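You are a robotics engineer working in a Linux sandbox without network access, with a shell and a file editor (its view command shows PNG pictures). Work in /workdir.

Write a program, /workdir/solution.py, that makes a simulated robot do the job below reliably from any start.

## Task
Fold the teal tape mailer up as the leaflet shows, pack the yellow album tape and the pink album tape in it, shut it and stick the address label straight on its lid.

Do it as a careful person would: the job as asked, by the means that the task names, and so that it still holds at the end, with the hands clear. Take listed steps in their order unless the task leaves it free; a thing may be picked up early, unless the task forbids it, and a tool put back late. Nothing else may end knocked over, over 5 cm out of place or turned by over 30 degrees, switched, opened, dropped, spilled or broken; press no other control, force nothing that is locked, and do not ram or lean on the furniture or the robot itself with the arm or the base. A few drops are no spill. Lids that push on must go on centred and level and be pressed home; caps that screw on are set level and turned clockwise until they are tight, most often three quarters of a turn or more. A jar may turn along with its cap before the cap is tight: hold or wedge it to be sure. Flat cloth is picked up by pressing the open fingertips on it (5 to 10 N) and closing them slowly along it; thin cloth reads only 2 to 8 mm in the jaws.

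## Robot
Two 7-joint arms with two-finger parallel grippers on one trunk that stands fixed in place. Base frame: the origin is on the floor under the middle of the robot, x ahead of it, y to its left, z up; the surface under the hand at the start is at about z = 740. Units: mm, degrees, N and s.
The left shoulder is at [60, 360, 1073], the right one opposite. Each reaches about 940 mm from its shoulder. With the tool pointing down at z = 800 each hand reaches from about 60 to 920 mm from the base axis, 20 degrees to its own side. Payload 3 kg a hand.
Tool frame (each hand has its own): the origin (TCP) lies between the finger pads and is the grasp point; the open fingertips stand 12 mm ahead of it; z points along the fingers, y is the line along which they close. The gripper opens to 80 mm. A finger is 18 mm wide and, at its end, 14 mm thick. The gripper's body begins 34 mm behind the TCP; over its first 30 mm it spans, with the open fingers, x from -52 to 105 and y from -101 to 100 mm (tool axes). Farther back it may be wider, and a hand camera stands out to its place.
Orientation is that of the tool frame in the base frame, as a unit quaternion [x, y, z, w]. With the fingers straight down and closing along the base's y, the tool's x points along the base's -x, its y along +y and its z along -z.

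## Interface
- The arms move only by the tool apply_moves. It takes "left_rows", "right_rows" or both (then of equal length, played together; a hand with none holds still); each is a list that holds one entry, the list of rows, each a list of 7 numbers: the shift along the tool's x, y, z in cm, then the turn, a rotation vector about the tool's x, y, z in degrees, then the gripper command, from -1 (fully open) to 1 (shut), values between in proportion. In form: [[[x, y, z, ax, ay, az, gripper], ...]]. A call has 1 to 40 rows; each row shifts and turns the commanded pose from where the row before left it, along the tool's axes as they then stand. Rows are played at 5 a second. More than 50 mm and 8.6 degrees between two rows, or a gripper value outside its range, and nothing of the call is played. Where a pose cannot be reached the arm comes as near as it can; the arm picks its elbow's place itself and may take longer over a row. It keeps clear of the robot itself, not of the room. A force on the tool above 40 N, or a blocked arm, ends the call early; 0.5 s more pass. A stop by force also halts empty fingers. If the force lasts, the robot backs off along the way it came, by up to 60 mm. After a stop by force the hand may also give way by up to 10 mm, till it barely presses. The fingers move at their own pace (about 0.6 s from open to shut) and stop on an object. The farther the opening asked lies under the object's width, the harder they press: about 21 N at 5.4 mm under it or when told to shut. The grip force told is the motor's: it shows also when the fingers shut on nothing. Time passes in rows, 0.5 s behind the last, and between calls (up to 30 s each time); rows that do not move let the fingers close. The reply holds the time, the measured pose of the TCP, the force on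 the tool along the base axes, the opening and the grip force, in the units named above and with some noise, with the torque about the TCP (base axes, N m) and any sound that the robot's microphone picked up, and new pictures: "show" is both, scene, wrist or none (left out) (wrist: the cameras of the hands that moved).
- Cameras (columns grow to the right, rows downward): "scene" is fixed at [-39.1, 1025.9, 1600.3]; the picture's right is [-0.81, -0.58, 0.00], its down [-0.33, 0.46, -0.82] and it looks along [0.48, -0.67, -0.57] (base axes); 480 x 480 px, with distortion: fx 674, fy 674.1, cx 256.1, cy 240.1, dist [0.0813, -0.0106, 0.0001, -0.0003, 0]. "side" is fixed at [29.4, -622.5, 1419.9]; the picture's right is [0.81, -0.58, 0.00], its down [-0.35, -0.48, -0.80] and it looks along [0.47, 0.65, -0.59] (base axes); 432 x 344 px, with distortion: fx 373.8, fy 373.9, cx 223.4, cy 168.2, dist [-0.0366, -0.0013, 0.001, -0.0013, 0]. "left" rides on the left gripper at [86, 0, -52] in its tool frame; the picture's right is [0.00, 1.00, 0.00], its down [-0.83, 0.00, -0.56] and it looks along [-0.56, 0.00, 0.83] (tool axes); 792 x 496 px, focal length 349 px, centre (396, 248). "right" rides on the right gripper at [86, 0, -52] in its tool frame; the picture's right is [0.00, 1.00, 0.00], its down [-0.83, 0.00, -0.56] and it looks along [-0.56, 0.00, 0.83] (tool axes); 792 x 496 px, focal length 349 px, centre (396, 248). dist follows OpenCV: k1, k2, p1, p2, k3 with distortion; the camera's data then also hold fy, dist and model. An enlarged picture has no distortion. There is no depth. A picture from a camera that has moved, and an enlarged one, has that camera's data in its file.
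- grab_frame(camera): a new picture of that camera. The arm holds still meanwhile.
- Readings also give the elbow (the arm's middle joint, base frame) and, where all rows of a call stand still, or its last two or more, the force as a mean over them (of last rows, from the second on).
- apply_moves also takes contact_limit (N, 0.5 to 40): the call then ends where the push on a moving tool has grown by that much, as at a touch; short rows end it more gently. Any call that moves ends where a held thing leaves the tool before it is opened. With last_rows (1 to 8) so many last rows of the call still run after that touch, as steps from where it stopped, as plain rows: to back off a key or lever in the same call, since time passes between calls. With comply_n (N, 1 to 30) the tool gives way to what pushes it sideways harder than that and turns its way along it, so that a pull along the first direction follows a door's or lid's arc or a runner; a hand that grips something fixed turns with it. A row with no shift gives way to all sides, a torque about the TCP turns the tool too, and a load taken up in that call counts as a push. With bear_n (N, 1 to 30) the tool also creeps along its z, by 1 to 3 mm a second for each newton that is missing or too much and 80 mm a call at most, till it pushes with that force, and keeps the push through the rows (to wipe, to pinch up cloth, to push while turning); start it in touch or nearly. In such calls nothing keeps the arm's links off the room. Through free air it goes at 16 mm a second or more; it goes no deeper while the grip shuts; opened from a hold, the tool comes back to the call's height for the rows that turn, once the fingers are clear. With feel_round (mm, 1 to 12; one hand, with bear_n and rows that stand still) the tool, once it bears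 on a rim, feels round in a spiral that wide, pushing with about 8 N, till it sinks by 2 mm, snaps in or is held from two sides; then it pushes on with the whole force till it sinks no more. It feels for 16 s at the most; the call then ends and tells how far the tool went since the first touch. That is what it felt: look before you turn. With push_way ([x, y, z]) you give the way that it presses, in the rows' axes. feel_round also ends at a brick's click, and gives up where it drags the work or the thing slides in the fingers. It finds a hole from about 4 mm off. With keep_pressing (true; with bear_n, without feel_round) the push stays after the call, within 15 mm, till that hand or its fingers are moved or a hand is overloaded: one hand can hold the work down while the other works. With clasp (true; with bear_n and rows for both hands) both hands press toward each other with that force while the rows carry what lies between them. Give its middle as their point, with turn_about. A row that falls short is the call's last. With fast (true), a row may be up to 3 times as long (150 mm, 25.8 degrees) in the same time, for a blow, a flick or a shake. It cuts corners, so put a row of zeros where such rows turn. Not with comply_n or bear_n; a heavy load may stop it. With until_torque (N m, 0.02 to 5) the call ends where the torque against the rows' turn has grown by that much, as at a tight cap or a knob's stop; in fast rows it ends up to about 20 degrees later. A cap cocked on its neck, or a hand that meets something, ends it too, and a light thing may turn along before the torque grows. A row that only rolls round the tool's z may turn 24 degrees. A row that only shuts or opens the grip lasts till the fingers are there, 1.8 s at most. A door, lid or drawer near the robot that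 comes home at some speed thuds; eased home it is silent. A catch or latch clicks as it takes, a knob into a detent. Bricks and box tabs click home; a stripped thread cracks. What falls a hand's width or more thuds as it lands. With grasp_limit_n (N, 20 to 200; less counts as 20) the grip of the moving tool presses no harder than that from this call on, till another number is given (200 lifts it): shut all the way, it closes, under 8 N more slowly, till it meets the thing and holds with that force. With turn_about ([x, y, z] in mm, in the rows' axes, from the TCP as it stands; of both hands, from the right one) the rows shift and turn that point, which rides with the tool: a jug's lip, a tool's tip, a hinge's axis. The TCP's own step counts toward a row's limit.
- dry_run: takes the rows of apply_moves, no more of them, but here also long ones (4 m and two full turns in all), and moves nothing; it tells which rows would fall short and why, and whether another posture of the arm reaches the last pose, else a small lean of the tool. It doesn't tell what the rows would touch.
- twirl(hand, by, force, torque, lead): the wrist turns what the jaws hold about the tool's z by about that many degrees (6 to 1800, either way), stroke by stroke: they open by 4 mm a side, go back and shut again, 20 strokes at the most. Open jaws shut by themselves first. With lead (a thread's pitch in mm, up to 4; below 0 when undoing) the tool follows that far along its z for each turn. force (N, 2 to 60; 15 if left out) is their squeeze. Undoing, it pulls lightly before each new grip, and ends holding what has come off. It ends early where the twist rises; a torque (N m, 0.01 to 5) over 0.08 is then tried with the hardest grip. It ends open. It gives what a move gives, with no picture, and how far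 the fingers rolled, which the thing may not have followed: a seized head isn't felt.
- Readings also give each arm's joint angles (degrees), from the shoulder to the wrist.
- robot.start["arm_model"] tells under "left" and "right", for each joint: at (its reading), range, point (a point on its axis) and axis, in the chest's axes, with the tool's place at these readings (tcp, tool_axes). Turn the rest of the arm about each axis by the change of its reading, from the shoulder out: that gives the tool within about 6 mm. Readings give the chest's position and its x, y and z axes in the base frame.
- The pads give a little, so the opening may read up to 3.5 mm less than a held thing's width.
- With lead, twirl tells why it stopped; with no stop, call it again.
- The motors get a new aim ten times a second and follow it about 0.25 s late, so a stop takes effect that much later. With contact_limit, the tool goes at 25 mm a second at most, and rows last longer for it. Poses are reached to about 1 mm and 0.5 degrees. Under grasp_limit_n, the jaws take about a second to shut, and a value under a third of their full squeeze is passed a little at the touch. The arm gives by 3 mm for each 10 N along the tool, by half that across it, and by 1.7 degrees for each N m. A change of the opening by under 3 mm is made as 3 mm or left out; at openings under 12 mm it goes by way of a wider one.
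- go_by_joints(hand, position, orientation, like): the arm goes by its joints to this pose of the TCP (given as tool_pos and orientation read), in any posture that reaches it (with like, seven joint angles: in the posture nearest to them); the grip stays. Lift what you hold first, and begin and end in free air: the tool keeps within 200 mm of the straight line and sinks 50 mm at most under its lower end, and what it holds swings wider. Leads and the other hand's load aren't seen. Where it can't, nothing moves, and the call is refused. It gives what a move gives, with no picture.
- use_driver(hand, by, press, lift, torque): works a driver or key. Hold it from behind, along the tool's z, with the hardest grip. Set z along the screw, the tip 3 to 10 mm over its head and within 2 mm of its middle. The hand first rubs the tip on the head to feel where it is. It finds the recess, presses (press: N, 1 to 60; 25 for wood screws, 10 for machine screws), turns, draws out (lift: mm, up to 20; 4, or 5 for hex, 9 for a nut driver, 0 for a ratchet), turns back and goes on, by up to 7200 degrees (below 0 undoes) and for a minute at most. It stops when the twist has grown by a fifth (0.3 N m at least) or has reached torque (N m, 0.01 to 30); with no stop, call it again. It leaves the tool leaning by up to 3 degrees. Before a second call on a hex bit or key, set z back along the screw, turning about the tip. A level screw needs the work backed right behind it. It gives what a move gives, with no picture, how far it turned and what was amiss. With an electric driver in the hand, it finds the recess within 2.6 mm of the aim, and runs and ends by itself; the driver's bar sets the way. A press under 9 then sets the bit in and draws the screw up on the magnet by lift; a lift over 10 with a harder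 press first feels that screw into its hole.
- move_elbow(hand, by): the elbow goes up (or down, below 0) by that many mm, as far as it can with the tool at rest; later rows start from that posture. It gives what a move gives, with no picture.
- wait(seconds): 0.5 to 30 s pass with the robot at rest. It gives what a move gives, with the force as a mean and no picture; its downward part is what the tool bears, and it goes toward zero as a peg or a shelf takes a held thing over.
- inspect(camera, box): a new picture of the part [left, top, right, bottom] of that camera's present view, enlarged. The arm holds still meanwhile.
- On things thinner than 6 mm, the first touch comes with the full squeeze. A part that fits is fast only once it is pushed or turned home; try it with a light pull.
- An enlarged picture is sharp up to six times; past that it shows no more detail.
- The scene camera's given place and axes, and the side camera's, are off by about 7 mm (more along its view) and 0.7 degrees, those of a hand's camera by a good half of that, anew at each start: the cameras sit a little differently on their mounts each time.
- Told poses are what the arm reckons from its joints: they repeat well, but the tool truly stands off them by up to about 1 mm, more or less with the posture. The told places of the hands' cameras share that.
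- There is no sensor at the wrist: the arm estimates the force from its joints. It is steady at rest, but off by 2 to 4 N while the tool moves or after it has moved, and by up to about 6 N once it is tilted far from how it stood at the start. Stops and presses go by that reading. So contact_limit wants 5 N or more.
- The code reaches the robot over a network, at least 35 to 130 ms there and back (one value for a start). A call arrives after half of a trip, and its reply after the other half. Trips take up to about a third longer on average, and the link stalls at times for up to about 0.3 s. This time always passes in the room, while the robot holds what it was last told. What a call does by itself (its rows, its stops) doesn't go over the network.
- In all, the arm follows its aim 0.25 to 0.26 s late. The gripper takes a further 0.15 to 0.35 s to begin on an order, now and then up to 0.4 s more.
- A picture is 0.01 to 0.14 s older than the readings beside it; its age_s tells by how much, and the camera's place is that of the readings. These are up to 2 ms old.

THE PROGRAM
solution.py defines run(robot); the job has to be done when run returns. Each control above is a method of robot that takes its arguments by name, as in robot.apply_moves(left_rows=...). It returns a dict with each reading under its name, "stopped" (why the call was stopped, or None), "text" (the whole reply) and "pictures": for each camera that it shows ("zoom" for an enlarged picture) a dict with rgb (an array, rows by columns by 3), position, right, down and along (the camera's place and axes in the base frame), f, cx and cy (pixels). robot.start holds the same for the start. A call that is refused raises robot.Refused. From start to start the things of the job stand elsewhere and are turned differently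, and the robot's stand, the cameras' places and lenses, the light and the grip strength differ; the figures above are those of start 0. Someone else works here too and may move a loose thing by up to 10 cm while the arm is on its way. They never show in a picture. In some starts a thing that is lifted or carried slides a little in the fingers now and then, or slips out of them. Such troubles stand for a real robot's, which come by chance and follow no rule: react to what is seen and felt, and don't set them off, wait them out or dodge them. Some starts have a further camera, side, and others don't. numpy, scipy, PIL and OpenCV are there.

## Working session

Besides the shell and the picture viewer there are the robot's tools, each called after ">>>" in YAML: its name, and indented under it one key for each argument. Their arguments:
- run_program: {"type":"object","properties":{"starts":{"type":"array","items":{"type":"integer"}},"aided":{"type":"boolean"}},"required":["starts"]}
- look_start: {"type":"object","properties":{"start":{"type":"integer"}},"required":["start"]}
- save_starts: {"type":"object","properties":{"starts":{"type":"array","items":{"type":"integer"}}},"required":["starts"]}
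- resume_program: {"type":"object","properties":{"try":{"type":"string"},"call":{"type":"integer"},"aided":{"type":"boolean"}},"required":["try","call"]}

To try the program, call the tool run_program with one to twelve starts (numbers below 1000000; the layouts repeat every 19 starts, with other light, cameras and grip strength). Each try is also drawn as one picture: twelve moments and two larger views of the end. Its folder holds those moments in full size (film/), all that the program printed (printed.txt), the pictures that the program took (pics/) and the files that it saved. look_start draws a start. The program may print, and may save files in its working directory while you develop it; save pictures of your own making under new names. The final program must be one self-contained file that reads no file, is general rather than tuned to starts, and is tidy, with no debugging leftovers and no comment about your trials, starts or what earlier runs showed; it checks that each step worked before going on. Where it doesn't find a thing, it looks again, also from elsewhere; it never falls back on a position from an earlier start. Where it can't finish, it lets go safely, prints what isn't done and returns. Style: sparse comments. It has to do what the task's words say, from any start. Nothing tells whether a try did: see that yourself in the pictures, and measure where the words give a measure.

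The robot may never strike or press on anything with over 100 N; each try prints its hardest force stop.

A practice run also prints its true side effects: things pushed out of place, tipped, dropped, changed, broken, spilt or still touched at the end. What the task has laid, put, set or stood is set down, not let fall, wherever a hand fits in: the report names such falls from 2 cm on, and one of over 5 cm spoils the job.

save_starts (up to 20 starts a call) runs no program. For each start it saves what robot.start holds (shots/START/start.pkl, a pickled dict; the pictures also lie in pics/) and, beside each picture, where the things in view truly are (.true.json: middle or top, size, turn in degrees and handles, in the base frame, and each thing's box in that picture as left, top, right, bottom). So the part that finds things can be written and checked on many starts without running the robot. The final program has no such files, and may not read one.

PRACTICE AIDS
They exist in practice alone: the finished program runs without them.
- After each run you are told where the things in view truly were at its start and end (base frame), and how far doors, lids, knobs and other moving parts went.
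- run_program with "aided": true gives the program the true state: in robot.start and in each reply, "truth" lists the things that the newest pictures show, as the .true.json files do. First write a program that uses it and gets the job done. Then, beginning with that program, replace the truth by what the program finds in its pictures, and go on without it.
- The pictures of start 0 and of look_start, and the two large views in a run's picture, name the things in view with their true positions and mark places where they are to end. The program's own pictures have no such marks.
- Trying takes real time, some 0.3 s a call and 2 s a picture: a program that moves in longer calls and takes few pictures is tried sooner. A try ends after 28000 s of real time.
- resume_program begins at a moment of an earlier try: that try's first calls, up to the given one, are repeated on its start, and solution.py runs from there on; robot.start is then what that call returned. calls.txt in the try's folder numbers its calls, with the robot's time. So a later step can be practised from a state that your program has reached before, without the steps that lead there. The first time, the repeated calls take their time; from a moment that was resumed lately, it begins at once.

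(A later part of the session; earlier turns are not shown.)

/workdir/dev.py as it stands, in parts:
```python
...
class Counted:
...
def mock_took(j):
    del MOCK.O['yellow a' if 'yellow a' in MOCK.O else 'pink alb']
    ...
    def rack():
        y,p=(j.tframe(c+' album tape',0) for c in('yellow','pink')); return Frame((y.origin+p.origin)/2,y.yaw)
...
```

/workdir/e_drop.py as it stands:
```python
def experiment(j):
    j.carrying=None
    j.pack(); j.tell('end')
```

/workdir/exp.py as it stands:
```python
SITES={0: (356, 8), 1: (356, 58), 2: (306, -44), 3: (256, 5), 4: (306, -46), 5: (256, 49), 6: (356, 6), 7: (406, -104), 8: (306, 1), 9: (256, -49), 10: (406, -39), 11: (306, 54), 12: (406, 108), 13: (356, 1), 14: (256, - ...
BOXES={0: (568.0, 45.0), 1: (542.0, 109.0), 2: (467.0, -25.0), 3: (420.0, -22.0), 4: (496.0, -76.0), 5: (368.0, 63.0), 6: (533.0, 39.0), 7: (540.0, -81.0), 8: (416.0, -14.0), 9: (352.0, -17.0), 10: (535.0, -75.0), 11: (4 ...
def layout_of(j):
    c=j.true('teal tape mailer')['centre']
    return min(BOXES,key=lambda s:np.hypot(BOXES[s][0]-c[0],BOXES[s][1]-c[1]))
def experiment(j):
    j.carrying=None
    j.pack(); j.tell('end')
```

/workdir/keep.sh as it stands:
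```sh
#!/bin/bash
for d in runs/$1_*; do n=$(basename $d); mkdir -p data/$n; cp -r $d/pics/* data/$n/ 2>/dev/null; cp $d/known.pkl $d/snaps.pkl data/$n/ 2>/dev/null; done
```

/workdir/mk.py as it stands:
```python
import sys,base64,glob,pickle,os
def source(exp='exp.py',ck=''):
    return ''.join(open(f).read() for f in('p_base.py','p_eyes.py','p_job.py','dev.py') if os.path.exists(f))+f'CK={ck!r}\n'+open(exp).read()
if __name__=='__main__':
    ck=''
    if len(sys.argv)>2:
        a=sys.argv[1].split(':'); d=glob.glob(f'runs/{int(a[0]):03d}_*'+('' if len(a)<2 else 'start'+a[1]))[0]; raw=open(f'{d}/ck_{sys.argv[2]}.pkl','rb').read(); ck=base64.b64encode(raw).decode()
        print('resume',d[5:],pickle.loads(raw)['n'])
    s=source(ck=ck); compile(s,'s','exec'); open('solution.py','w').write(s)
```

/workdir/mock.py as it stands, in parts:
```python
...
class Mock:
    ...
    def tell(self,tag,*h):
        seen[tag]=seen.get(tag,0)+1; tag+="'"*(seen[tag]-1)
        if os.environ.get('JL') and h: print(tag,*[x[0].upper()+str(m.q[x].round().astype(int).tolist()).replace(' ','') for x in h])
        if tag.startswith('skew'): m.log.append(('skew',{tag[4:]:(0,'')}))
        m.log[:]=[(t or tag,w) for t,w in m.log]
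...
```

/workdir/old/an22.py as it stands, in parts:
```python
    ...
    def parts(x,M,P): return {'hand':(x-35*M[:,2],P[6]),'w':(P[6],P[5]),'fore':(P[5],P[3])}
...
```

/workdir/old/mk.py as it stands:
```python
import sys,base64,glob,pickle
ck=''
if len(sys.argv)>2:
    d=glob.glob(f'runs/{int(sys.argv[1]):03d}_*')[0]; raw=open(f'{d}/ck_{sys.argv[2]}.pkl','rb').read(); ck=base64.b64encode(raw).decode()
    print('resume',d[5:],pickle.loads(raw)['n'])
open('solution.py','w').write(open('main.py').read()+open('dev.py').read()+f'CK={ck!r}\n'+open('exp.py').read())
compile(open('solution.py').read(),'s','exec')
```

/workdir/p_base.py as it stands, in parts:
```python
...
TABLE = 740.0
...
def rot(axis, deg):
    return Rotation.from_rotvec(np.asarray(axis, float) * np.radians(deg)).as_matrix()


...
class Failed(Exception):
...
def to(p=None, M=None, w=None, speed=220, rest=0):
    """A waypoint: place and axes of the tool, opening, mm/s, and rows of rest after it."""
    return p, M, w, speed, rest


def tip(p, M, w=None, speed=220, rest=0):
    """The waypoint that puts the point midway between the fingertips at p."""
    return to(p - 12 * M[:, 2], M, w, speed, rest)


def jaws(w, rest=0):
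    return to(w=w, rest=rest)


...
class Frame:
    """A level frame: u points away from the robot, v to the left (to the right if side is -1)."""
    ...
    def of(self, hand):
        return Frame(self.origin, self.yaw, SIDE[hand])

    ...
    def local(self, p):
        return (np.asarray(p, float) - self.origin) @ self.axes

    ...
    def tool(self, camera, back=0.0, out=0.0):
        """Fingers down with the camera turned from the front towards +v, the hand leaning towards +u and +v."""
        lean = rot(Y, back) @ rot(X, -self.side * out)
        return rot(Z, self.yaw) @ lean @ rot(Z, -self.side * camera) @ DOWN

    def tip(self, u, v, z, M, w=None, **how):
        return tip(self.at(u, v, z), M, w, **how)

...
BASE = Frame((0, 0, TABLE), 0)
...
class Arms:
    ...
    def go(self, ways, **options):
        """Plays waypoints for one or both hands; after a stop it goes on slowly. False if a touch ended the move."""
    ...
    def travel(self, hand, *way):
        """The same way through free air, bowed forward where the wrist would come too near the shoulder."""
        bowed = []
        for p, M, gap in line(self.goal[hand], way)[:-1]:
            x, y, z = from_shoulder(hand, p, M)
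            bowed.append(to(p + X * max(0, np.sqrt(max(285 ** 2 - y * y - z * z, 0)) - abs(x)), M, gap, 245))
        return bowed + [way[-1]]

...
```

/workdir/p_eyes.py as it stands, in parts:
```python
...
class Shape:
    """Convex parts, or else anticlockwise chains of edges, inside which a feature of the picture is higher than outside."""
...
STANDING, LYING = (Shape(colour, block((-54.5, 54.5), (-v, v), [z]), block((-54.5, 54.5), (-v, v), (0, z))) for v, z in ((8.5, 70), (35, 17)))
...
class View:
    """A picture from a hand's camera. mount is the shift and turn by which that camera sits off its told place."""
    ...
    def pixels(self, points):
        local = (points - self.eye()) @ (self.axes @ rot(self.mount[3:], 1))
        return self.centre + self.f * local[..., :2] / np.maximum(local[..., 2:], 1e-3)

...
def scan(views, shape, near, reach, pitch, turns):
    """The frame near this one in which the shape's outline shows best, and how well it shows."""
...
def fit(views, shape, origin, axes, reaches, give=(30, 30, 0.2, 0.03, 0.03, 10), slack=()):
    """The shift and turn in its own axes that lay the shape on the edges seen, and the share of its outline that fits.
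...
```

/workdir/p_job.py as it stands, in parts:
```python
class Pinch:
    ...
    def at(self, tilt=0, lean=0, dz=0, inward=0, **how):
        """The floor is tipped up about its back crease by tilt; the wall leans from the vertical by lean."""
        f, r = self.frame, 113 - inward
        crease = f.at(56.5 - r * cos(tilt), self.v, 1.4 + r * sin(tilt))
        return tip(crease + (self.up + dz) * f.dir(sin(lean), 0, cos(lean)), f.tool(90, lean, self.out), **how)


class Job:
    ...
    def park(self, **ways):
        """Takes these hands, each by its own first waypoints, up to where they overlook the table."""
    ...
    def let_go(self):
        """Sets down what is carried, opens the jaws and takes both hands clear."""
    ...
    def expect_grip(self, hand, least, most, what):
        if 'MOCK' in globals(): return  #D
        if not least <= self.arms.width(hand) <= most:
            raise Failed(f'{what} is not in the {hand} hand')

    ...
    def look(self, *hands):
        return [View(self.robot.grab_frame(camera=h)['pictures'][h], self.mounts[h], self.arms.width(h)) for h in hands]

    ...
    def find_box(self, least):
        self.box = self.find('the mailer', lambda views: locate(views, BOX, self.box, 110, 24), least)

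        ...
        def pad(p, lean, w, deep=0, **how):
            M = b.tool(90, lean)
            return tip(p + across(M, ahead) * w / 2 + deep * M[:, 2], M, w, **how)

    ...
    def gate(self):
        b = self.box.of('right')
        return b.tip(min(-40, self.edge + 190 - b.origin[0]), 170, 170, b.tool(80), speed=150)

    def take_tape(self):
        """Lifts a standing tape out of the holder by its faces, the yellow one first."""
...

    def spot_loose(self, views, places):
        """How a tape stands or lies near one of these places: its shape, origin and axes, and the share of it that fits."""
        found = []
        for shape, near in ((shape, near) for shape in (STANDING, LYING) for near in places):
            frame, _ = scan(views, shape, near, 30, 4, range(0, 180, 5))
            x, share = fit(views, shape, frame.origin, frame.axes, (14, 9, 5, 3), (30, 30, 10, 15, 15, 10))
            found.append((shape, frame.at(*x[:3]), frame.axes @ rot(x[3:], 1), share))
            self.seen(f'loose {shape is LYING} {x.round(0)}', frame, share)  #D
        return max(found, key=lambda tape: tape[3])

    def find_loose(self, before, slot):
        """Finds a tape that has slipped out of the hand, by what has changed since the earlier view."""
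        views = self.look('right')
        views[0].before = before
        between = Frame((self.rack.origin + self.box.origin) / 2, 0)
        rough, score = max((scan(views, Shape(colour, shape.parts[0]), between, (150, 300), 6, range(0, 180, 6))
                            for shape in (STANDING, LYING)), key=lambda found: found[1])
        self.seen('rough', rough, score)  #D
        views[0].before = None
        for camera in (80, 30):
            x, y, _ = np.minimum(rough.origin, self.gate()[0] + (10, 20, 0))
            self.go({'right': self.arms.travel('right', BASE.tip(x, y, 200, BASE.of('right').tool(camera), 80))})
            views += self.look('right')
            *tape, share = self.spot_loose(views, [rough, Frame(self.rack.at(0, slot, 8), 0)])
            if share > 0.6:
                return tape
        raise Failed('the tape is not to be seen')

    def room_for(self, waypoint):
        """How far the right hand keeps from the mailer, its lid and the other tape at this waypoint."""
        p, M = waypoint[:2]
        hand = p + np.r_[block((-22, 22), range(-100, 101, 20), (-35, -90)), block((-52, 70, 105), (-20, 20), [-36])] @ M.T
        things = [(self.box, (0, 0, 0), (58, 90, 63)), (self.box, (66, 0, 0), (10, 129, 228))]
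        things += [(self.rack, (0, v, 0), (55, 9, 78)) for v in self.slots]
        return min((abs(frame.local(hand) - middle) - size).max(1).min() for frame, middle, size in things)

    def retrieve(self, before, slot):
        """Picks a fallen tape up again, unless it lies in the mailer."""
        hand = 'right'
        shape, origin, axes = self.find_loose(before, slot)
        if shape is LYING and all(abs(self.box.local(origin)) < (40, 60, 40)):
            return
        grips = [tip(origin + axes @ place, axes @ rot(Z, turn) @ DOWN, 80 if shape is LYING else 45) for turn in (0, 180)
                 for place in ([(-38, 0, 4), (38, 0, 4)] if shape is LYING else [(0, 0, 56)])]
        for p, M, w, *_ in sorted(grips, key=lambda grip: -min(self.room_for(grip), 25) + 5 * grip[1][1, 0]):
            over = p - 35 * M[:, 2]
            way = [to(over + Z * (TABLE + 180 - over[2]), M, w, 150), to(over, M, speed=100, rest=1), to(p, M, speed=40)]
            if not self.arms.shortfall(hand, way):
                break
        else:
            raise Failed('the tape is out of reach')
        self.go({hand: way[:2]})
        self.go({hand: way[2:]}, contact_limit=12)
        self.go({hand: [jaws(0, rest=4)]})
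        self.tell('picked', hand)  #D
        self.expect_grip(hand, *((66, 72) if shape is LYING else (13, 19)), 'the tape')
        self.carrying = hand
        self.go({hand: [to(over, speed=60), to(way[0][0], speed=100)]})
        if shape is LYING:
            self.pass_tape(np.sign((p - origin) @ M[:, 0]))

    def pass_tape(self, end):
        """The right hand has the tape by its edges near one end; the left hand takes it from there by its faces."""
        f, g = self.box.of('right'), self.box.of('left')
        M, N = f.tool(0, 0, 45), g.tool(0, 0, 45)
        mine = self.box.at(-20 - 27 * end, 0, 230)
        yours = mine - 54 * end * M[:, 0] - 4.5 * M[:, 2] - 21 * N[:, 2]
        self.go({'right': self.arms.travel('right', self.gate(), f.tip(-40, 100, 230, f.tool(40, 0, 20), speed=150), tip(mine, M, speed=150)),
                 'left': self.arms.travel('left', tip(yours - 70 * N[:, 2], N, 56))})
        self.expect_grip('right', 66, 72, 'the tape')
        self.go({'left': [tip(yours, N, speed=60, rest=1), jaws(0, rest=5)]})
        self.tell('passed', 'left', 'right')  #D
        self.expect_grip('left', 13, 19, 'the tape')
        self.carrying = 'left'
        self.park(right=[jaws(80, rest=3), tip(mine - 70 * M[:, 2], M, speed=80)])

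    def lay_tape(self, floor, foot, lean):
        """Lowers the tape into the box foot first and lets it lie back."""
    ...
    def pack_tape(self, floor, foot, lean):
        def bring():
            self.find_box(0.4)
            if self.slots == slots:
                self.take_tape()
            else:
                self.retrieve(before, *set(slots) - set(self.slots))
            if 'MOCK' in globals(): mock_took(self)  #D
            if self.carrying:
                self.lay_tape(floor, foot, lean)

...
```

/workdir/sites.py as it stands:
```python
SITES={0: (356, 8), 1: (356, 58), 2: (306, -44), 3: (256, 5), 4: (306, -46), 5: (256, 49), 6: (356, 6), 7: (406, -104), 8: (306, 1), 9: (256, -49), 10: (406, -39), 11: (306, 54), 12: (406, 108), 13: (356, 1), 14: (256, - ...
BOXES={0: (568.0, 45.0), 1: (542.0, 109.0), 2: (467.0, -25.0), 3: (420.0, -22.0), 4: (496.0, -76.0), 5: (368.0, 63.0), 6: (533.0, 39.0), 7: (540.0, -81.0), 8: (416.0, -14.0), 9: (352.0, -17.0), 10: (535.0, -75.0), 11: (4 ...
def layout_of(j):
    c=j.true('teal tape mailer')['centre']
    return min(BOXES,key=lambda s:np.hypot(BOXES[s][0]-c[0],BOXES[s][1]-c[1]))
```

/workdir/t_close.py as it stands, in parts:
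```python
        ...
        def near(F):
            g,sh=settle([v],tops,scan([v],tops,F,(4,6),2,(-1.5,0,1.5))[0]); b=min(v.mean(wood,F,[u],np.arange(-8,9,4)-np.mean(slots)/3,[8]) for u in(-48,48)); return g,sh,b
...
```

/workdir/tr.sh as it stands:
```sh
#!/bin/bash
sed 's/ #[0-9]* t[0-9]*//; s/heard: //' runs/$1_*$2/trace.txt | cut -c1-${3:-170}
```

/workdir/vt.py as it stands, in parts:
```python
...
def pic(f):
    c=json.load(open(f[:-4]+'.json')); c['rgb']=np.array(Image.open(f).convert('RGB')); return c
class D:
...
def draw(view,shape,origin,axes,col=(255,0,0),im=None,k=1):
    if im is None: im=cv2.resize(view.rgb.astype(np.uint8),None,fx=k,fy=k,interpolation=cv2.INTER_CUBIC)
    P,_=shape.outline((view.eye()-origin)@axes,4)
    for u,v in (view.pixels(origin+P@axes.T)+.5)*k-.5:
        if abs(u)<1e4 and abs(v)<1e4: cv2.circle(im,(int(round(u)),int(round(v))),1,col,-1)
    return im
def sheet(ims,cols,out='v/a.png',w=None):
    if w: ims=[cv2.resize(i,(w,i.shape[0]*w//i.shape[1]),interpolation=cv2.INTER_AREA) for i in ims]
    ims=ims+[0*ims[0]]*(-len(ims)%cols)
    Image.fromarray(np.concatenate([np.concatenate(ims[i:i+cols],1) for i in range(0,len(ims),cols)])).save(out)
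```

View /workdir/runs/092_start118/film.png

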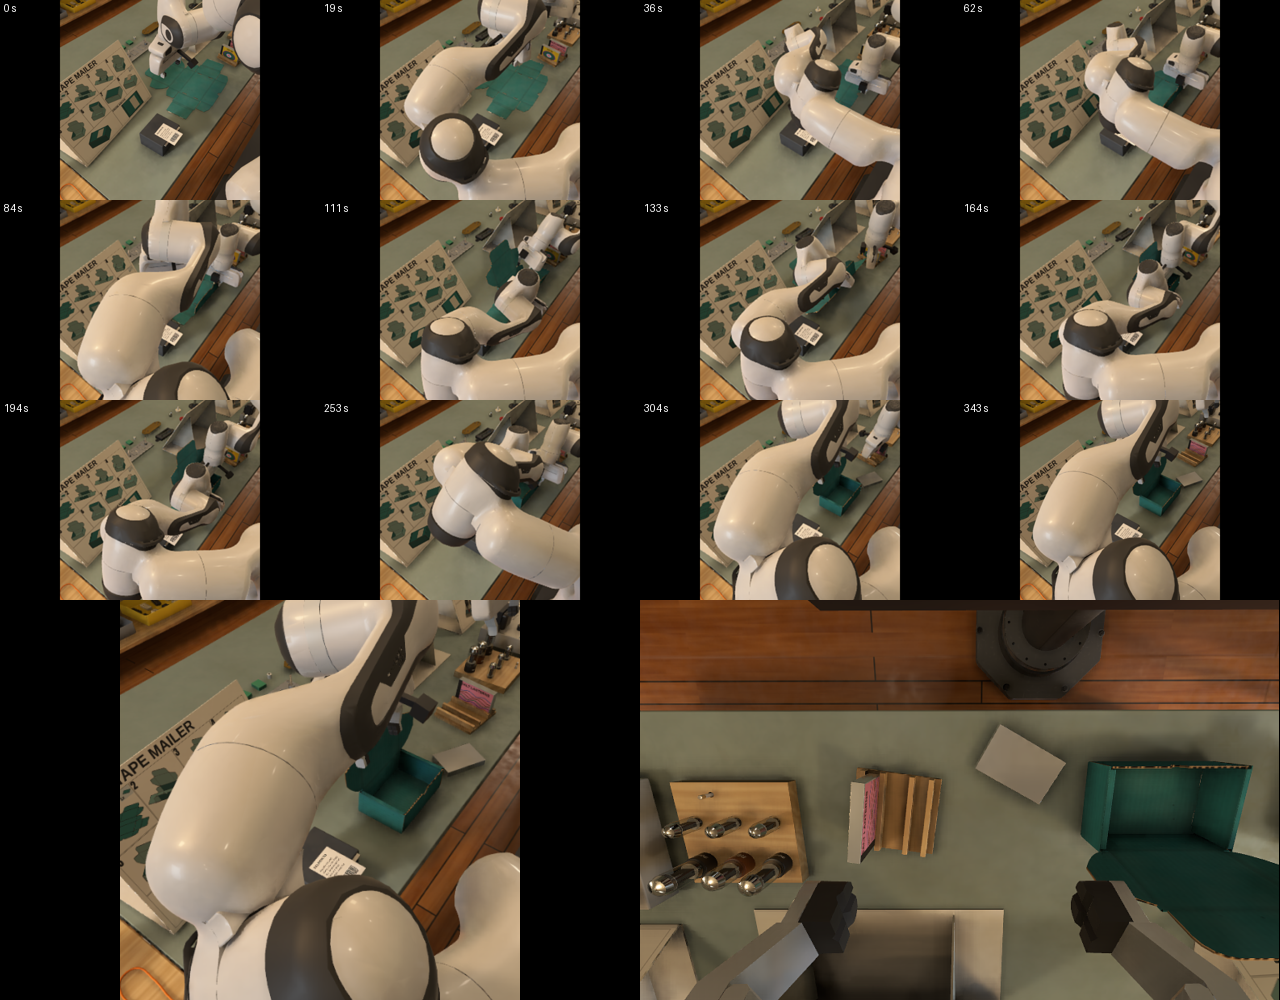

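```bash
cd /workdir; ./keep.sh 092 >/dev/null; python3 - <<'E'
s=open('p_job.py').read()
a=s.index("    def spot_loose("); b=s.index("    def room_for(")
s=s[:a]+'''    def spot_change(self, before):
        """Where a tape has turned up since the earlier view; None if there is no such place."""
        view, = self.look('right')
        view.before = before
        between = Frame((self.rack.origin + self.box.origin) / 2, 0)
        place, score = max((scan([view], Shape(colour, shape.parts[0]), between, (150, 300), 6, range(0, 180, 6))
                            for shape in (STANDING, LYING)), key=lambda found: found[1])
        self.seen('change', place, score)  #D
        return place if score > 0.3 else None

    def sight_tape(self, near):
        """The shape, origin and axes of the tape that stands or lies near this place."""
        views = self.look('right')
        x, y, _ = np.minimum(near.origin, self.gate()[0] + (10, 20, 0))
        for camera in (80, 30):
            self.go({'right': self.arms.travel('right', BASE.tip(x, y, 200, BASE.of('right').tool(camera), 80))})
            views += self.look('right')
            found = []
            for shape in (STANDING, LYING):
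                frame, _ = scan(views, shape, near, 40, 4, range(0, 180, 5))
                shift, share = fit(views, shape, frame.origin, frame.axes, (14, 9, 5, 3), (30, 30, 10, 15, 15, 10))
                found.append((share * (shift[2] > -8), shape, frame.at(*shift[:3]), frame.axes @ rot(shift[3:], 1)))
                self.seen(f'loose {shape is LYING} {shift.round(0)}', frame, share)  #D
            share, *tape = max(found, key=lambda tape: tape[0])
            if share > 0.65:
                return tape
        raise Failed('the fallen tape is not to be seen')

'''+s[b:]
s=s.replace('''    def retrieve(self, before, slot):''','''    def retrieve(self, near):''').replace("self.find_loose(before, slot)","self.sight_tape(near)")
s=s.replace('''            if self.slots == slots:
                self.take_tape()
            else:
                self.retrieve(before, *set(slots) - set(self.slots))
''','''            fallen = self.slots != slots and self.spot_change(before)
            if fallen:
                self.retrieve(fallen)
            else:
                self.slots = slots
                self.take_tape()
''')
open('p_job.py','w').write(s)
E
cat sites.py e_drop.py > exp.py; python3 mk.py 91:118 tray
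```

```text
resume 091_start118 106
```

>>> resume_program:
  try: "091_start118"
  call: 106
  aided: true

```text
start 118: the program ran to its end; ended at 345 s after 52 calls; force stops 0; side effects: none; picture: runs/093_start118/film.png
truly, at the start (base frame, mm): teal tape mailer middle [496.0, -76.0, 741.0], turned -85.0 degrees; yellow album tape middle [464.0, -345.0, 783.0], turned 172.0 degrees; teal tape mailer inside top [500.0, -75.0, 743.0], turned -85.0 degrees; pink album tape middle [454.0, -415.0, 783.0], turned 172.0 degrees; address label middle [415.0, 279.0, 815.0], turned -87.0 degrees; teal tape mailer left inner wall middle [480.0, 110.0, 741.0], turned to 0.0 degrees (shut 90.0, open 0.0); teal tape mailer left wall top middle [483.0, 77.0, 741.0], turned to 0.0 degrees (shut 90.0, open 0.0); teal tape mailer left outer wall middle [486.0, 43.0, 741.0], turned to -0.0 degrees (shut 90.0, open 0.0); teal tape mailer left back ear middle [572.0, 41.0, 741.0], turned to 0.0 degrees (shut 90.0, open 0.0); label feeder middle [453.0, 281.0, 777.0], turned -87.0 degrees; teal tape mailer left front ear middle [401.0, 27.0, 741.0], turned to -0.0 degrees (shut 90.0, open 0.0); teal tape mailer left lid wing middle [660.0, 38.0, 741.0], turned to 0.0 degrees (shut 90.0, open 0.0); tape holder middle [459.0, -380.0, 751.0], turned 172.0 degrees; teal tape mailer back wall middle [582.0, -69.0, 741.0], turned to -0.0 degrees (shut 90.0, open 0.0); power tube middle [535.0, -557.0, 794.0], turned -90.0 degrees; preamp tube middle [470.0, -557.0, 780.0], turned -90.0 degrees
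truly, at the end (base frame, mm): teal tape mailer middle [440.0, -5.0, 741.0], turned -90.0 degrees; yellow album tape middle [440.0, -5.0, 751.0], turned -90.0 degrees; teal tape mailer inside top [444.0, -5.0, 743.0], turned -90.0 degrees; pink album tape middle [459.0, -5.0, 768.0], turned -90.0 degrees; address label middle [415.0, 279.0, 815.0], turned -87.0 degrees; teal tape mailer left lid wing middle [505.0, 94.0, 858.0], turned to -1.4 degrees (shut 90.0, open 0.0); teal tape mailer tuck flap middle [515.0, -5.0, 938.0], turned to 1.0 degrees (shut 90.0, open 0.0); teal tape mailer left wall top middle [440.0, 80.0, 803.0], turned to 81.3 degrees (shut 90.0, open 0.0); teal tape mailer right lid wing middle [501.0, -104.0, 858.0], turned to 9.2 degrees (shut 90.0, open 0.0); teal tape mailer lid middle [505.0, -5.0, 857.0], turned to -7.0 degrees (shut 90.0, open 0.0); label feeder middle [453.0, 281.0, 777.0], turned -87.0 degrees; teal tape mailer left outer wall middle [440.0, 83.0, 772.0], turned to 89.6 degrees (shut 90.0, open 0.0); teal tape mailer left inner wall middle [440.0, 76.0, 774.0], turned to 97.9 degrees (shut 90.0, open 0.0); teal tape mailer left back ear middle [472.0, 80.0, 771.0], turned to 89.5 degrees (shut 90.0, open 0.0); teal tape mailer right wall top middle [440.0, -90.0, 803.0], turned to 87.1 degrees (shut 90.0, open 0.0); tape holder middle [459.0, -380.0, 751.0], turned 172.0 degrees
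truly, parts that move: teal tape mailer left inner wall turns from 90 (shut) to 0 (open) degrees: 0 at the start, 0 to 97.9 on the way, 97.9 at the end; teal tape mailer left wall top turns from 90 (shut) to 0 (open) degrees: 0 at the start, 0 to 81.3 on the way, 81.3 at the end; teal tape mailer left outer wall turns from 90 (shut) to 0 (open) degrees: -0 at the start, -0 to 89.6 on the way, 89.6 at the end; teal tape mailer left back ear turns from 90 (shut) to 0 (open) degrees: 0 at the start, 0 to 89.5 on the way, 89.5 at the end; teal tape mailer left front ear turns from 90 (shut) to 0 (open) degrees: -0 at the start, -0 to -0 on the way, -0 at the end; teal tape mailer left lid wing turns from 90 (shut) to 0 (open) degrees: 0 at the start, -1.4 to 0 on the way, -1.4 at the end; teal tape mailer back wall turns from 90 (shut) to 0 (open) degrees: -0 at the start, -0 to 89.3 on the way, 89.3 at the end; teal tape mailer tuck flap turns from 90 (shut) to 0 (open) degrees: 1 at the start, 1 to 1 on the way, 1 at the end
Trying again: the tape is not in the right hand.
end t345 box(-0,-1,1) y-0 t0 lid=-7 liw=98 lwt=81 rlw=9 rwt=87 ~P(19,-1,28)y-90t180 ~Y(-0,-1,11)y-90t180
```

```bash
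cd /workdir; ./tr.sh 093 118 200
```

```text
  > the mailer 0.63 (440,-4,0) err(-0.2,0.6,0.3)
  > the holder with the tapes 0.94 (458,-380,-8) err(0.6,-0.2,0.1)
  > close tapes 1.04 0.99 (458,-379,-8) err(1.3,-0.8,-0.1)
tape R(22,-339,64.1) F(2,0,1) w16.6 box(0,-1,1) y-0 t0 riw=92 rlw=9 rwt=87
  > follow mailer 0.45 (440,-5,-0) err(0.1,0.2,-0.0)
in R(11,-0,54.0) F(-1,-1,-1) w16.6 box(0,-1,1) y-0 t0 lid=-7 liw=98 lwt=81 riw=92 rlw=9 rwt=87 ~Y(24,0,37)y-90t126
out R(-46,-275,324.5) F(1,0,1) w79.8 box(0,-1,1) y-0 t0 lid=-7 liw=98 lwt=81 riw=92 rlw=9 rwt=87 ~Y(24,0,37)y-90t126
  > tape in -0.10
  > the mailer 0.63 (440,-5,0) err(0.2,0.5,0.3)
  > the holder with the tapes 1.00 (459,-379,-8)
  > close tapes 1.14 1.00 (458,-379,-8)
tape R(12,-409,63.8) F(1,-1,-0) w16.6 box(-0,-0,1) y-0 t0 lid=-7 liw=98 lwt=81 riw=92 rlw=9 rwt=87 ~Y(24,0,37)y-90t126
  ! 134 stopped in row 4 (right hand): the held thing left the tool; the commanded pose is now the
again: the tape is not in the right hand L(-44,194,324.9) F(-0,-2,0) w79.6 R(12,-410,149.3) F(0,-1,1) w0.0 box(-0,-0,1) y-0 t0 lid=-7 liw=98 lwt=81 riw=92 rlw=9 rwt=87 ~Y(24,0,37)y-90t126
  > the mailer 0.62 (440,-4,0) err(0.3,0.8,0.3)
  > change 0.19 (443,-384,84)
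  > the holder with the tapes 1.00 (459,-379,-8)
  > close tapes 1.15 1.00 (458,-379,-8)
tape R(12,-409,64.0) F(1,-1,1) w16.6 box(-0,-1,1) y-0 t0 lid=-7 liw=98 lwt=81 riw=92 rlw=9 rwt=87 ~Y(24,0,37)y-90t126
  > follow mailer 0.39 (440,-5,0) err(0.4,0.1,0.0)
in R(-5,0,67.3) F(1,-1,-0) w16.6 box(-0,-1,1) y-0 t0 lid=-7 liw=98 lwt=81 riw=92 rlw=9 rwt=87 ~Y(24,0,37)y-90t126
out R(-47,-276,325.3) F(1,-0,-0) w79.6 box(-0,-1,1) y-0 t0 lid=-7 liw=98 lwt=81 rlw=9 rwt=87 ~P(19,-1,28)y-90t180 ~Y(-0,-1,11)y-90t180
  > tape in -0.10
[ck packed #158]
end box(-0,-1,1) y-0 t0 lid=-7 liw=98 lwt=81 rlw=9 rwt=87 ~P(19,-1,28)y-90t180 ~Y(-0,-1,11)y-90t180
```

```bash
cd /workdir; cat > e_drop.py <<'E'
def note(*a):
    with open('trace.txt','a') as fh: print(*a,file=fh)
def experiment(j):
    j.carrying=None
    rng=np.random.default_rng(SEED)
    j.find_box(0.4); before=j.look('right')[0]; j.take_tape()
    start=j.arms.goal['right'][0].copy()
    for k in range(N):
        h=j.carrying; t=rng.uniform(0.3,1.15); g=j.gate()[0]; p=start+(g-start)*t; p[2]=TABLE+172
        M=BASE.of(h).tool(rng.uniform(0,90) if h=='right' else rng.uniform(0,60),rng.uniform(-8,8)*FLAT,rng.uniform(-8,8)*FLAT)
        j.go({h:j.arms.travel(h,*([to(j.arms.goal[h][0]*[1,0,1]+Y*(j.box.origin[1]-100),speed=150)] if h=='left' else []),to(p,M,speed=150))}); j.go({h:[jaws(60,rest=4)]}); j.carrying=None
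        j.park(left=[],right=[])
        for tries in range(2):
            try:
                j.find_box(0.4); f=j.spot_change(before)
                note('TRUE',k,[(t['centre'],t['yaw'],t['tilt']) for t in j.robot.truth if 'yellow' in t['name']])
                if not f: return
                j.retrieve(f); break
            except Failed as e:
                note('FAIL',e); j.let_go()
        if not j.carrying: return
    j.lay_tape(2.8,36,35); j.look('right'); j.tell('end')
SEED,N,FLAT=1,6,2
E
cat sites.py e_drop.py > exp.py; python3 mk.py 91:118 tray
```

```text
resume 091_start118 106
```

>>> resume_program:
  try: "091_start118"
  call: 106
  aided: true

```text
start 118: the program ran to its end; ended at 333 s after 36 calls; force stops 0; side effects: order tape a was dropped, not set down; yellow album tape was let fall 8 cm into its place; picture: runs/094_start118/film.png
truly, at the start (base frame, mm): teal tape mailer middle [496.0, -76.0, 741.0], turned -85.0 degrees; yellow album tape middle [464.0, -345.0, 783.0], turned 172.0 degrees; teal tape mailer inside top [500.0, -75.0, 743.0], turned -85.0 degrees; pink album tape middle [454.0, -415.0, 783.0], turned 172.0 degrees; address label middle [415.0, 279.0, 815.0], turned -87.0 degrees; teal tape mailer left inner wall middle [480.0, 110.0, 741.0], turned to 0.0 degrees (shut 90.0, open 0.0); teal tape mailer left wall top middle [483.0, 77.0, 741.0], turned to 0.0 degrees (shut 90.0, open 0.0); teal tape mailer left outer wall middle [486.0, 43.0, 741.0], turned to -0.0 degrees (shut 90.0, open 0.0); teal tape mailer left back ear middle [572.0, 41.0, 741.0], turned to 0.0 degrees (shut 90.0, open 0.0); label feeder middle [453.0, 281.0, 777.0], turned -87.0 degrees; teal tape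 mailer left front ear middle [401.0, 27.0, 741.0], turned to -0.0 degrees (shut 90.0, open 0.0); teal tape mailer left lid wing middle [660.0, 38.0, 741.0], turned to 0.0 degrees (shut 90.0, open 0.0); tape holder middle [459.0, -380.0, 751.0], turned 172.0 degrees; teal tape mailer back wall middle [582.0, -69.0, 741.0], turned to -0.0 degrees (shut 90.0, open 0.0); power tube middle [535.0, -557.0, 794.0], turned -90.0 degrees; preamp tube middle [470.0, -557.0, 780.0], turned -90.0 degrees
truly, at the end (base frame, mm): teal tape mailer middle [440.0, -5.0, 741.0], turned -90.0 degrees; yellow album tape middle [427.0, -168.0, 748.0], turned 163.0 degrees; teal tape mailer inside top [444.0, -5.0, 743.0], turned -90.0 degrees; pink album tape middle [454.0, -415.0, 783.0], turned 172.0 degrees; address label middle [415.0, 279.0, 815.0], turned -87.0 degrees; teal tape mailer left lid wing middle [505.0, 94.0, 858.0], turned to -1.4 degrees (shut 90.0, open 0.0); teal tape mailer tuck flap middle [515.0, -5.0, 938.0], turned to 1.0 degrees (shut 90.0, open 0.0); teal tape mailer left wall top middle [440.0, 80.0, 803.0], turned to 81.3 degrees (shut 90.0, open 0.0); teal tape mailer right lid wing middle [501.0, -104.0, 858.0], turned to 9.2 degrees (shut 90.0, open 0.0); teal tape mailer lid middle [505.0, -5.0, 857.0], turned to -7.0 degrees (shut 90.0, open 0.0); label feeder middle [453.0, 281.0, 777.0], turned -87.0 degrees; teal tape mailer left outer wall middle [440.0, 83.0, 772.0], turned to 89.6 degrees (shut 90.0, open 0.0); teal tape mailer left inner wall middle [440.0, 76.0, 774.0], turned to 97.9 degrees (shut 90.0, open 0.0); teal tape mailer left back ear middle [472.0, 80.0, 771.0], turned to 89.5 degrees (shut 90.0, open 0.0); teal tape mailer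 right wall top middle [440.0, -90.0, 803.0], turned to 87.1 degrees (shut 90.0, open 0.0); tape holder middle [459.0, -380.0, 751.0], turned 172.0 degrees
truly, parts that move: teal tape mailer left inner wall turns from 90 (shut) to 0 (open) degrees: 0 at the start, 0 to 97.9 on the way, 97.9 at the end; teal tape mailer left wall top turns from 90 (shut) to 0 (open) degrees: 0 at the start, 0 to 81.3 on the way, 81.3 at the end; teal tape mailer left outer wall turns from 90 (shut) to 0 (open) degrees: -0 at the start, -0 to 89.6 on the way, 89.6 at the end; teal tape mailer left back ear turns from 90 (shut) to 0 (open) degrees: 0 at the start, 0 to 89.5 on the way, 89.5 at the end; teal tape mailer left front ear turns from 90 (shut) to 0 (open) degrees: -0 at the start, -0 to 89.5 on the way, 89.5 at the end; teal tape mailer left lid wing turns from 90 (shut) to 0 (open) degrees: 0 at the start, -1.4 to 0 on the way, -1.4 at the end; teal tape mailer back wall turns from 90 (shut) to 0 (open) degrees: -0 at the start, -0 to 89.3 on the way, 89.3 at the end; teal tape mailer tuck flap turns from 90 (shut) to 0 (open) degrees: 1 at the start, 1 to 1 on the way, 1 at the end
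FAILED a hand did not get to its place
fail t319 L(-8,-193,193.0) F(-0,-1,-1) w16.6 R(-46,-276,325.1) F(1,-0,1) w79.6 box(0,-1,1) y-0 t0 lid=-7 lwt=81 riw=92 rlw=9 rwt=87
```

```bash
cd /workdir; ./keep.sh 094 >/dev/null; ./tr.sh 094 118 130 | grep -v 'the mailer'
```

```text
  > the holder with the tapes 0.93 (458,-380,-8) err(0.6,-0.1,0.1)
  > close tapes 1.04 0.99 (457,-379,-8) err(1.8,-0.5,-0.1)
tape R(22,-340,64.2) F(2,-0,1) w16.6 box(0,-1,1) y-0 t0 riw=92 rlw=9 rwt=87
  > change 0.79 (443,-174,84)
TRUE 0 [([446.0, -171.0, 748.0], -99.0, 0)]
  > loose False [ 11.  -7. -11.  -3.  -9.   4.] 0.60 (439,-178,104)
  > loose True [  4.   1.  -6.   3. -10.   0.] 0.88 (447,-170,259)
picked R(-2,-206,4.5) F(1,-0,2) w69.9 box(0,-1,1) y-0 t0 lid=-7 liw=98 riw=92 rlw=9 rwt=87
passed L(7,11,247.8) F(0,-4,2) w16.8 R(-48,1,229.0) F(-1,-0,-0) w69.7 box(0,-1,1) y-0 t0 lid=-7 liw=98 lwt=81 riw=92 rlw=9 rwt=87 
  ! 137 left hand short row 10 (row 10: the arm would meet the other arm; short by 17.0 mm and 5.0 degrees)
fail L(-8,-193,193.0) F(-0,-1,-1) w16.6 R(-46,-276,325.1) F(1,-0,1) w79.6 box(0,-1,1) y-0 t0 lid=-7 lwt=81 riw=92 rlw=9 rwt=87
  ! 138 stopped in row 4 (left hand): the force on the tool changed by as much as was asked; the c
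```

```bash
cd /workdir; cat > t_loose.py <<'E'
from vt import *
d=sys.argv[1]; o=D('data/'+d); S=o.snaps; ims=[]
files=o.files[-len(S):]
for k,s in enumerate(S):
    if s['line']=='sight_tape' and k+1<len(S) and S[k+1]['line']=='sight_tape' and S[k-1]['line']!='sight_tape':
        views=[View(pic(files[i]),S[i]['mount'],S[i]['w']) for i in(k,k+1)]
        T=[t for t in S[k+1]['truth'] if 'yellow' in t['name']]
        c=T[0]['centre'] if T else (385,-196); near=Frame((c[0]+5,c[1]-5,740),0); print(k,[(t['centre'],t['yaw'],t['tilt']) for t in T])
        best=None
        for shape in(STANDING,LYING):
            f,sc=scan(views,shape,near,40,4,range(0,180,5))
            for reaches,give in(((5,3),(30,30,.5,.3,.3,10)),((9,5,3),(30,30,4,5,5,10)),((14,9,5,3),(30,30,10,15,15,10))):
                x,sh=fit(views,shape,f.origin,f.axes,reaches,give)
                print('   ',shape is LYING,f'{sc:.2f}',f.at(*x[:3]).round(0),round(f.yaw+x[5]),x[3:5].round(0),f'{sh:.2f}')
                if best is None or sh>best[0]: best=(sh,shape,f.at(*x[:3]),f.axes@rot(x[3:],1))
        for v in views:
            im=draw(v,*best[1:],k=2); u,w=(v.pixels(best[2]+20*Z)*2).astype(int); im=np.pad(im,((250,250),(250,250),(0,0)))
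            ims.append(im[w+50:w+450,u+50:u+450])
sheet(ims,min(4,len(ims)))
E
python3 t_loose.py 094_start118
```

```text
9 [([446.0, -171.0, 748.0], -99.0, 0)]
    False 0.69 [ 432. -178.  740.] 110 [ 0. -0.] 0.56
    False 0.69 [ 430. -176.  737.] 111 [ 2. -5.] 0.61
    False 0.69 [ 445. -167.  718.] 108 [-6. -7.] 0.60
    True 0.77 [ 447. -168.  739.] 81 [ 0. -0.] 0.93
    True 0.77 [ 448. -167.  736.] 81 [-2. -2.] 0.95
    True 0.77 [ 447. -174.  734.] 79 [-3. 10.] 0.86
```

View /workdir/v/a.png

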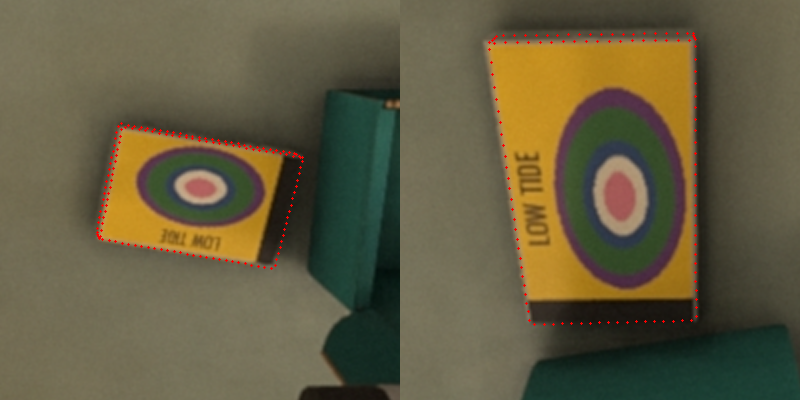

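```bash
cd /workdir; python3 - <<'E'
s=open('p_job.py').read()
old=s[s.index("            found = []\n            for shape in (STANDING, LYING):"):s.index("            share, *tape = max(found")]
s=s.replace(old,'''            found = []
            for shape in (STANDING, LYING):
                frame, _ = scan(views, shape, near, 40, 4, range(0, 180, 5))
                for reaches, give in (((5, 3), (30, 30, 0.5, 0.3, 0.3, 10)), ((12, 8, 5, 3), (30, 30, 8, 12, 12, 10))):
                    shift, share = fit(views, shape, frame.origin, frame.axes, reaches, give)
                    found.append((share - 0.01 * give[2] - (shift[2] < -8), shape, frame.at(*shift[:3]), frame.axes @ rot(shift[3:], 1)))
                    self.seen(f'loose {shape is LYING} {shift.round(0)}', frame, share)  #D
''').replace("if share > 0.65:\n                return tape","if share > 0.6:\n                return tape")
open('p_job.py','w').write(s)
s=open('e_drop.py').read()
s=s.replace("        j.go({h:j.arms.travel(h,*(","        if h=='left': j.go({'right':[BASE.tip(400,-560,330,BASE.tool(0,20))]})\n        j.go({h:j.arms.travel(h,*(")
s=s.replace("        j.park(left=[],right=[])\n","        j.park(left=[]); j.park(right=[])\n").replace("SEED,N,FLAT=1,6,2","SEED,N,FLAT=2,7,1")
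open('e_drop.py','w').write(s)
E
cat sites.py e_drop.py > exp.py; python3 mk.py 91:118 tray
```

```text
resume 091_start118 106
```

>>> resume_program:
  try: "091_start118"
  call: 106
  aided: true

```text
start 118: the program ran to its end; ended at 321 s after 39 calls; force stops 0; side effects: order tape a was dropped, not set down; yellow album tape was let fall 21 cm into its place; picture: runs/095_start118/film.png
truly, at the start (base frame, mm): teal tape mailer middle [496.0, -76.0, 741.0], turned -85.0 degrees; yellow album tape middle [464.0, -345.0, 783.0], turned 172.0 degrees; teal tape mailer inside top [500.0, -75.0, 743.0], turned -85.0 degrees; pink album tape middle [454.0, -415.0, 783.0], turned 172.0 degrees; address label middle [415.0, 279.0, 815.0], turned -87.0 degrees; teal tape mailer left inner wall middle [480.0, 110.0, 741.0], turned to 0.0 degrees (shut 90.0, open 0.0); teal tape mailer left wall top middle [483.0, 77.0, 741.0], turned to 0.0 degrees (shut 90.0, open 0.0); teal tape mailer left outer wall middle [486.0, 43.0, 741.0], turned to -0.0 degrees (shut 90.0, open 0.0); teal tape mailer left back ear middle [572.0, 41.0, 741.0], turned to 0.0 degrees (shut 90.0, open 0.0); label feeder middle [453.0, 281.0, 777.0], turned -87.0 degrees; teal tape mailer left front ear middle [401.0, 27.0, 741.0], turned to -0.0 degrees (shut 90.0, open 0.0); teal tape mailer left lid wing middle [660.0, 38.0, 741.0], turned to 0.0 degrees (shut 90.0, open 0.0); tape holder middle [459.0, -380.0, 751.0], turned 172.0 degrees; teal tape mailer back wall middle [582.0, -69.0, 741.0], turned to -0.0 degrees (shut 90.0, open 0.0); power tube middle [535.0, -557.0, 794.0], turned -90.0 degrees; preamp tube middle [470.0, -557.0, 780.0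], turned -90.0 degrees
truly, at the end (base frame, mm): teal tape mailer middle [437.0, -10.0, 741.0], turned -88.0 degrees; yellow album tape middle [458.0, -29.0, 751.0], turned 93.0 degrees; teal tape mailer inside top [441.0, -10.0, 743.0], turned -88.0 degrees; pink album tape middle [454.0, -415.0, 783.0], turned 172.0 degrees; address label middle [415.0, 279.0, 815.0], turned -87.0 degrees; teal tape mailer right lid wing middle [503.0, -107.0, 858.0], turned to 9.2 degrees (shut 90.0, open 0.0); teal tape mailer right wall top middle [441.0, -96.0, 803.0], turned to 87.1 degrees (shut 90.0, open 0.0); teal tape mailer tuck flap middle [513.0, -7.0, 938.0], turned to 1.0 degrees (shut 90.0, open 0.0); teal tape mailer right outer wall middle [441.0, -99.0, 772.0], turned to 89.5 degrees (shut 90.0, open 0.0); teal tape mailer right inner wall middle [441.0, -92.0, 773.0], turned to 92.2 degrees (shut 90.0, open 0.0); teal tape mailer lid middle [502.0, -8.0, 857.0], turned to -7.3 degrees (shut 90.0, open 0.0); teal tape mailer right back ear middle [473.0, -94.0, 771.0], turned to 89.5 degrees (shut 90.0, open 0.0); teal tape mailer front wall middle [381.0, -13.0, 772.0], turned to 89.8 degrees (shut 90.0, open 0.0); teal tape mailer back wall middle [494.0, -8.0, 772.0], turned to 89.3 degrees (shut 90.0, open 0.0); teal tape mailer left lid wing middle [499.0, 92.0, 857.0], turned to -1.3 degrees (shut 90.0, open 0.0); teal tape mailer left wall top middle [434.0, 75.0, 803.0], turned to 81.3 degrees (shut 90.0, open 0.0)
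truly, parts that move: teal tape mailer left inner wall turns from 90 (shut) to 0 (open) degrees: 0 at the start, 0 to 97.9 on the way, 97.9 at the end; teal tape mailer left wall top turns from 90 (shut) to 0 (open) degrees: 0 at the start, 0 to 81.3 on the way, 81.3 at the end; teal tape mailer left outer wall turns from 90 (shut) to 0 (open) degrees: -0 at the start, -0 to 89.6 on the way, 89.6 at the end; teal tape mailer left back ear turns from 90 (shut) to 0 (open) degrees: 0 at the start, 0 to 89.5 on the way, 89.5 at the end; teal tape mailer left front ear turns from 90 (shut) to 0 (open) degrees: -0 at the start, -0 to -0 on the way, -0 at the end; teal tape mailer left lid wing turns from 90 (shut) to 0 (open) degrees: 0 at the start, -1.4 to 0 on the way, -1.3 at the end; teal tape mailer back wall turns from 90 (shut) to 0 (open) degrees: -0 at the start, -0 to 89.3 on the way, 89.3 at the end; teal tape mailer tuck flap turns from 90 (shut) to 0 (open) degrees: 1 at the start, 1 to 1 on the way, 1 at the end
```

```bash
cd /workdir; ./keep.sh 095 >/dev/null; ./tr.sh 095 118 110 | grep -v 'the mailer'
```

```text
  > the holder with the tapes 0.94 (458,-380,-8) err(0.6,-0.2,0.1)
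  > close tapes 1.04 0.99 (457,-379,-8) err(1.8,-0.7,-0.0)
tape R(21,-340,63.9) F(1,0,1) w16.6 box(0,-1,1) y-0 t0 riw=92 rlw=9 rwt=87
  > change 0.79 (383,-294,60)
TRUE 0 [([387.0, -295.0, 760.0], -119.0, 20)]
  > loose False [ 3. -0. -1. -1. -0.  1.] 0.54 (407,-310,115)
  > loose False [ 11.   2. -15.   2.  -9.   5.] 0.57 (407,-310,115)
  > loose True [-2. -1.  3.  0.  0. -4.] 0.86 (387,-294,65)
  > loose True [ -3.  -1.   3. -11.  10.  -2.] 0.82 (387,-294,65)
picked R(-35,-258,7.3) F(1,0,2) w70.8 box(0,-1,1) y-0 t0 lid=-7 riw=92 rlw=9 rwt=87
passed L(-48,12,248.6) F(-1,-1,1) w20.2 R(7,-0,230.7) F(1,-2,-0) w70.8 box(0,-1,1) y-0 t0 lid=-7 lwt=81 riw=92
FAIL the tape is not in the left hand
  ! 135 stopped in row 1 (right hand): the force on the tool changed by as much as was asked; the 
  > change 0.67 (454,-20,96)
TRUE 0 [([458.0, -29.0, 751.0], 93.0, 180)]
  > loose False [-1.  1. -0.  1.  0. -0.] 0.64 (474,12,261)
  > loose False [-58.  21. -49.  10.   3.  -2.] 0.67 (474,12,261)
  > loose True [-3. -1.  1. -1.  0.  2.] 0.71 (430,-8,181)
  > loose True [ -7.   6.   6. -12.  -4.   6.] 0.68 (430,-8,181)
```

```bash
cd /workdir; python3 - <<'E'
s=open('p_job.py').read()
s=s.replace("tip(yours - 70 * N[:, 2], N, 56))})","tip(yours - 70 * N[:, 2], N, 76))})")
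s=s.replace("""        self.expect_grip('left', 13, 19, 'the tape')
        self.carrying = 'left'""","""        self.expect_grip('left', 13, 35, 'the tape')
        self.carrying = 'left'""")
s=s.replace("(66, 72) if shape","(66, 74) if shape").replace("'right', 66, 72,","'right', 66, 74,")
s=s.replace('''        shape, origin, axes = self.sight_tape(near)
        if shape is LYING and all(abs(self.box.local(origin)) < (40, 60, 40)):
            return
''','''        shape, origin, axes = self.sight_tape(near)
''').replace('''"""Picks a fallen tape up again, unless it lies in the mailer."""''','''"""Picks a fallen tape up again: by its faces if it stands, else by its edges."""''')
s=s.replace('''            if fallen:
                self.retrieve(fallen)
            else:
                self.slots = slots
                self.take_tape()
            if 'MOCK' in globals(): mock_took(self)  #D
            if self.carrying:
                self.lay_tape(floor, foot, lean)
''','''            if not fallen:
                self.slots = slots
                self.take_tape()
            elif all(abs(self.box.local(fallen.origin)) < (45, 70, 1)):
                return
            else:
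                self.retrieve(fallen)
            if 'MOCK' in globals(): mock_took(self)  #D
            self.lay_tape(floor, foot, lean)
''')
open('p_job.py','w').write(s)
E
cat sites.py e_drop.py > exp.py; python3 mk.py 91:118 tray
```

```text
resume 091_start118 106
```

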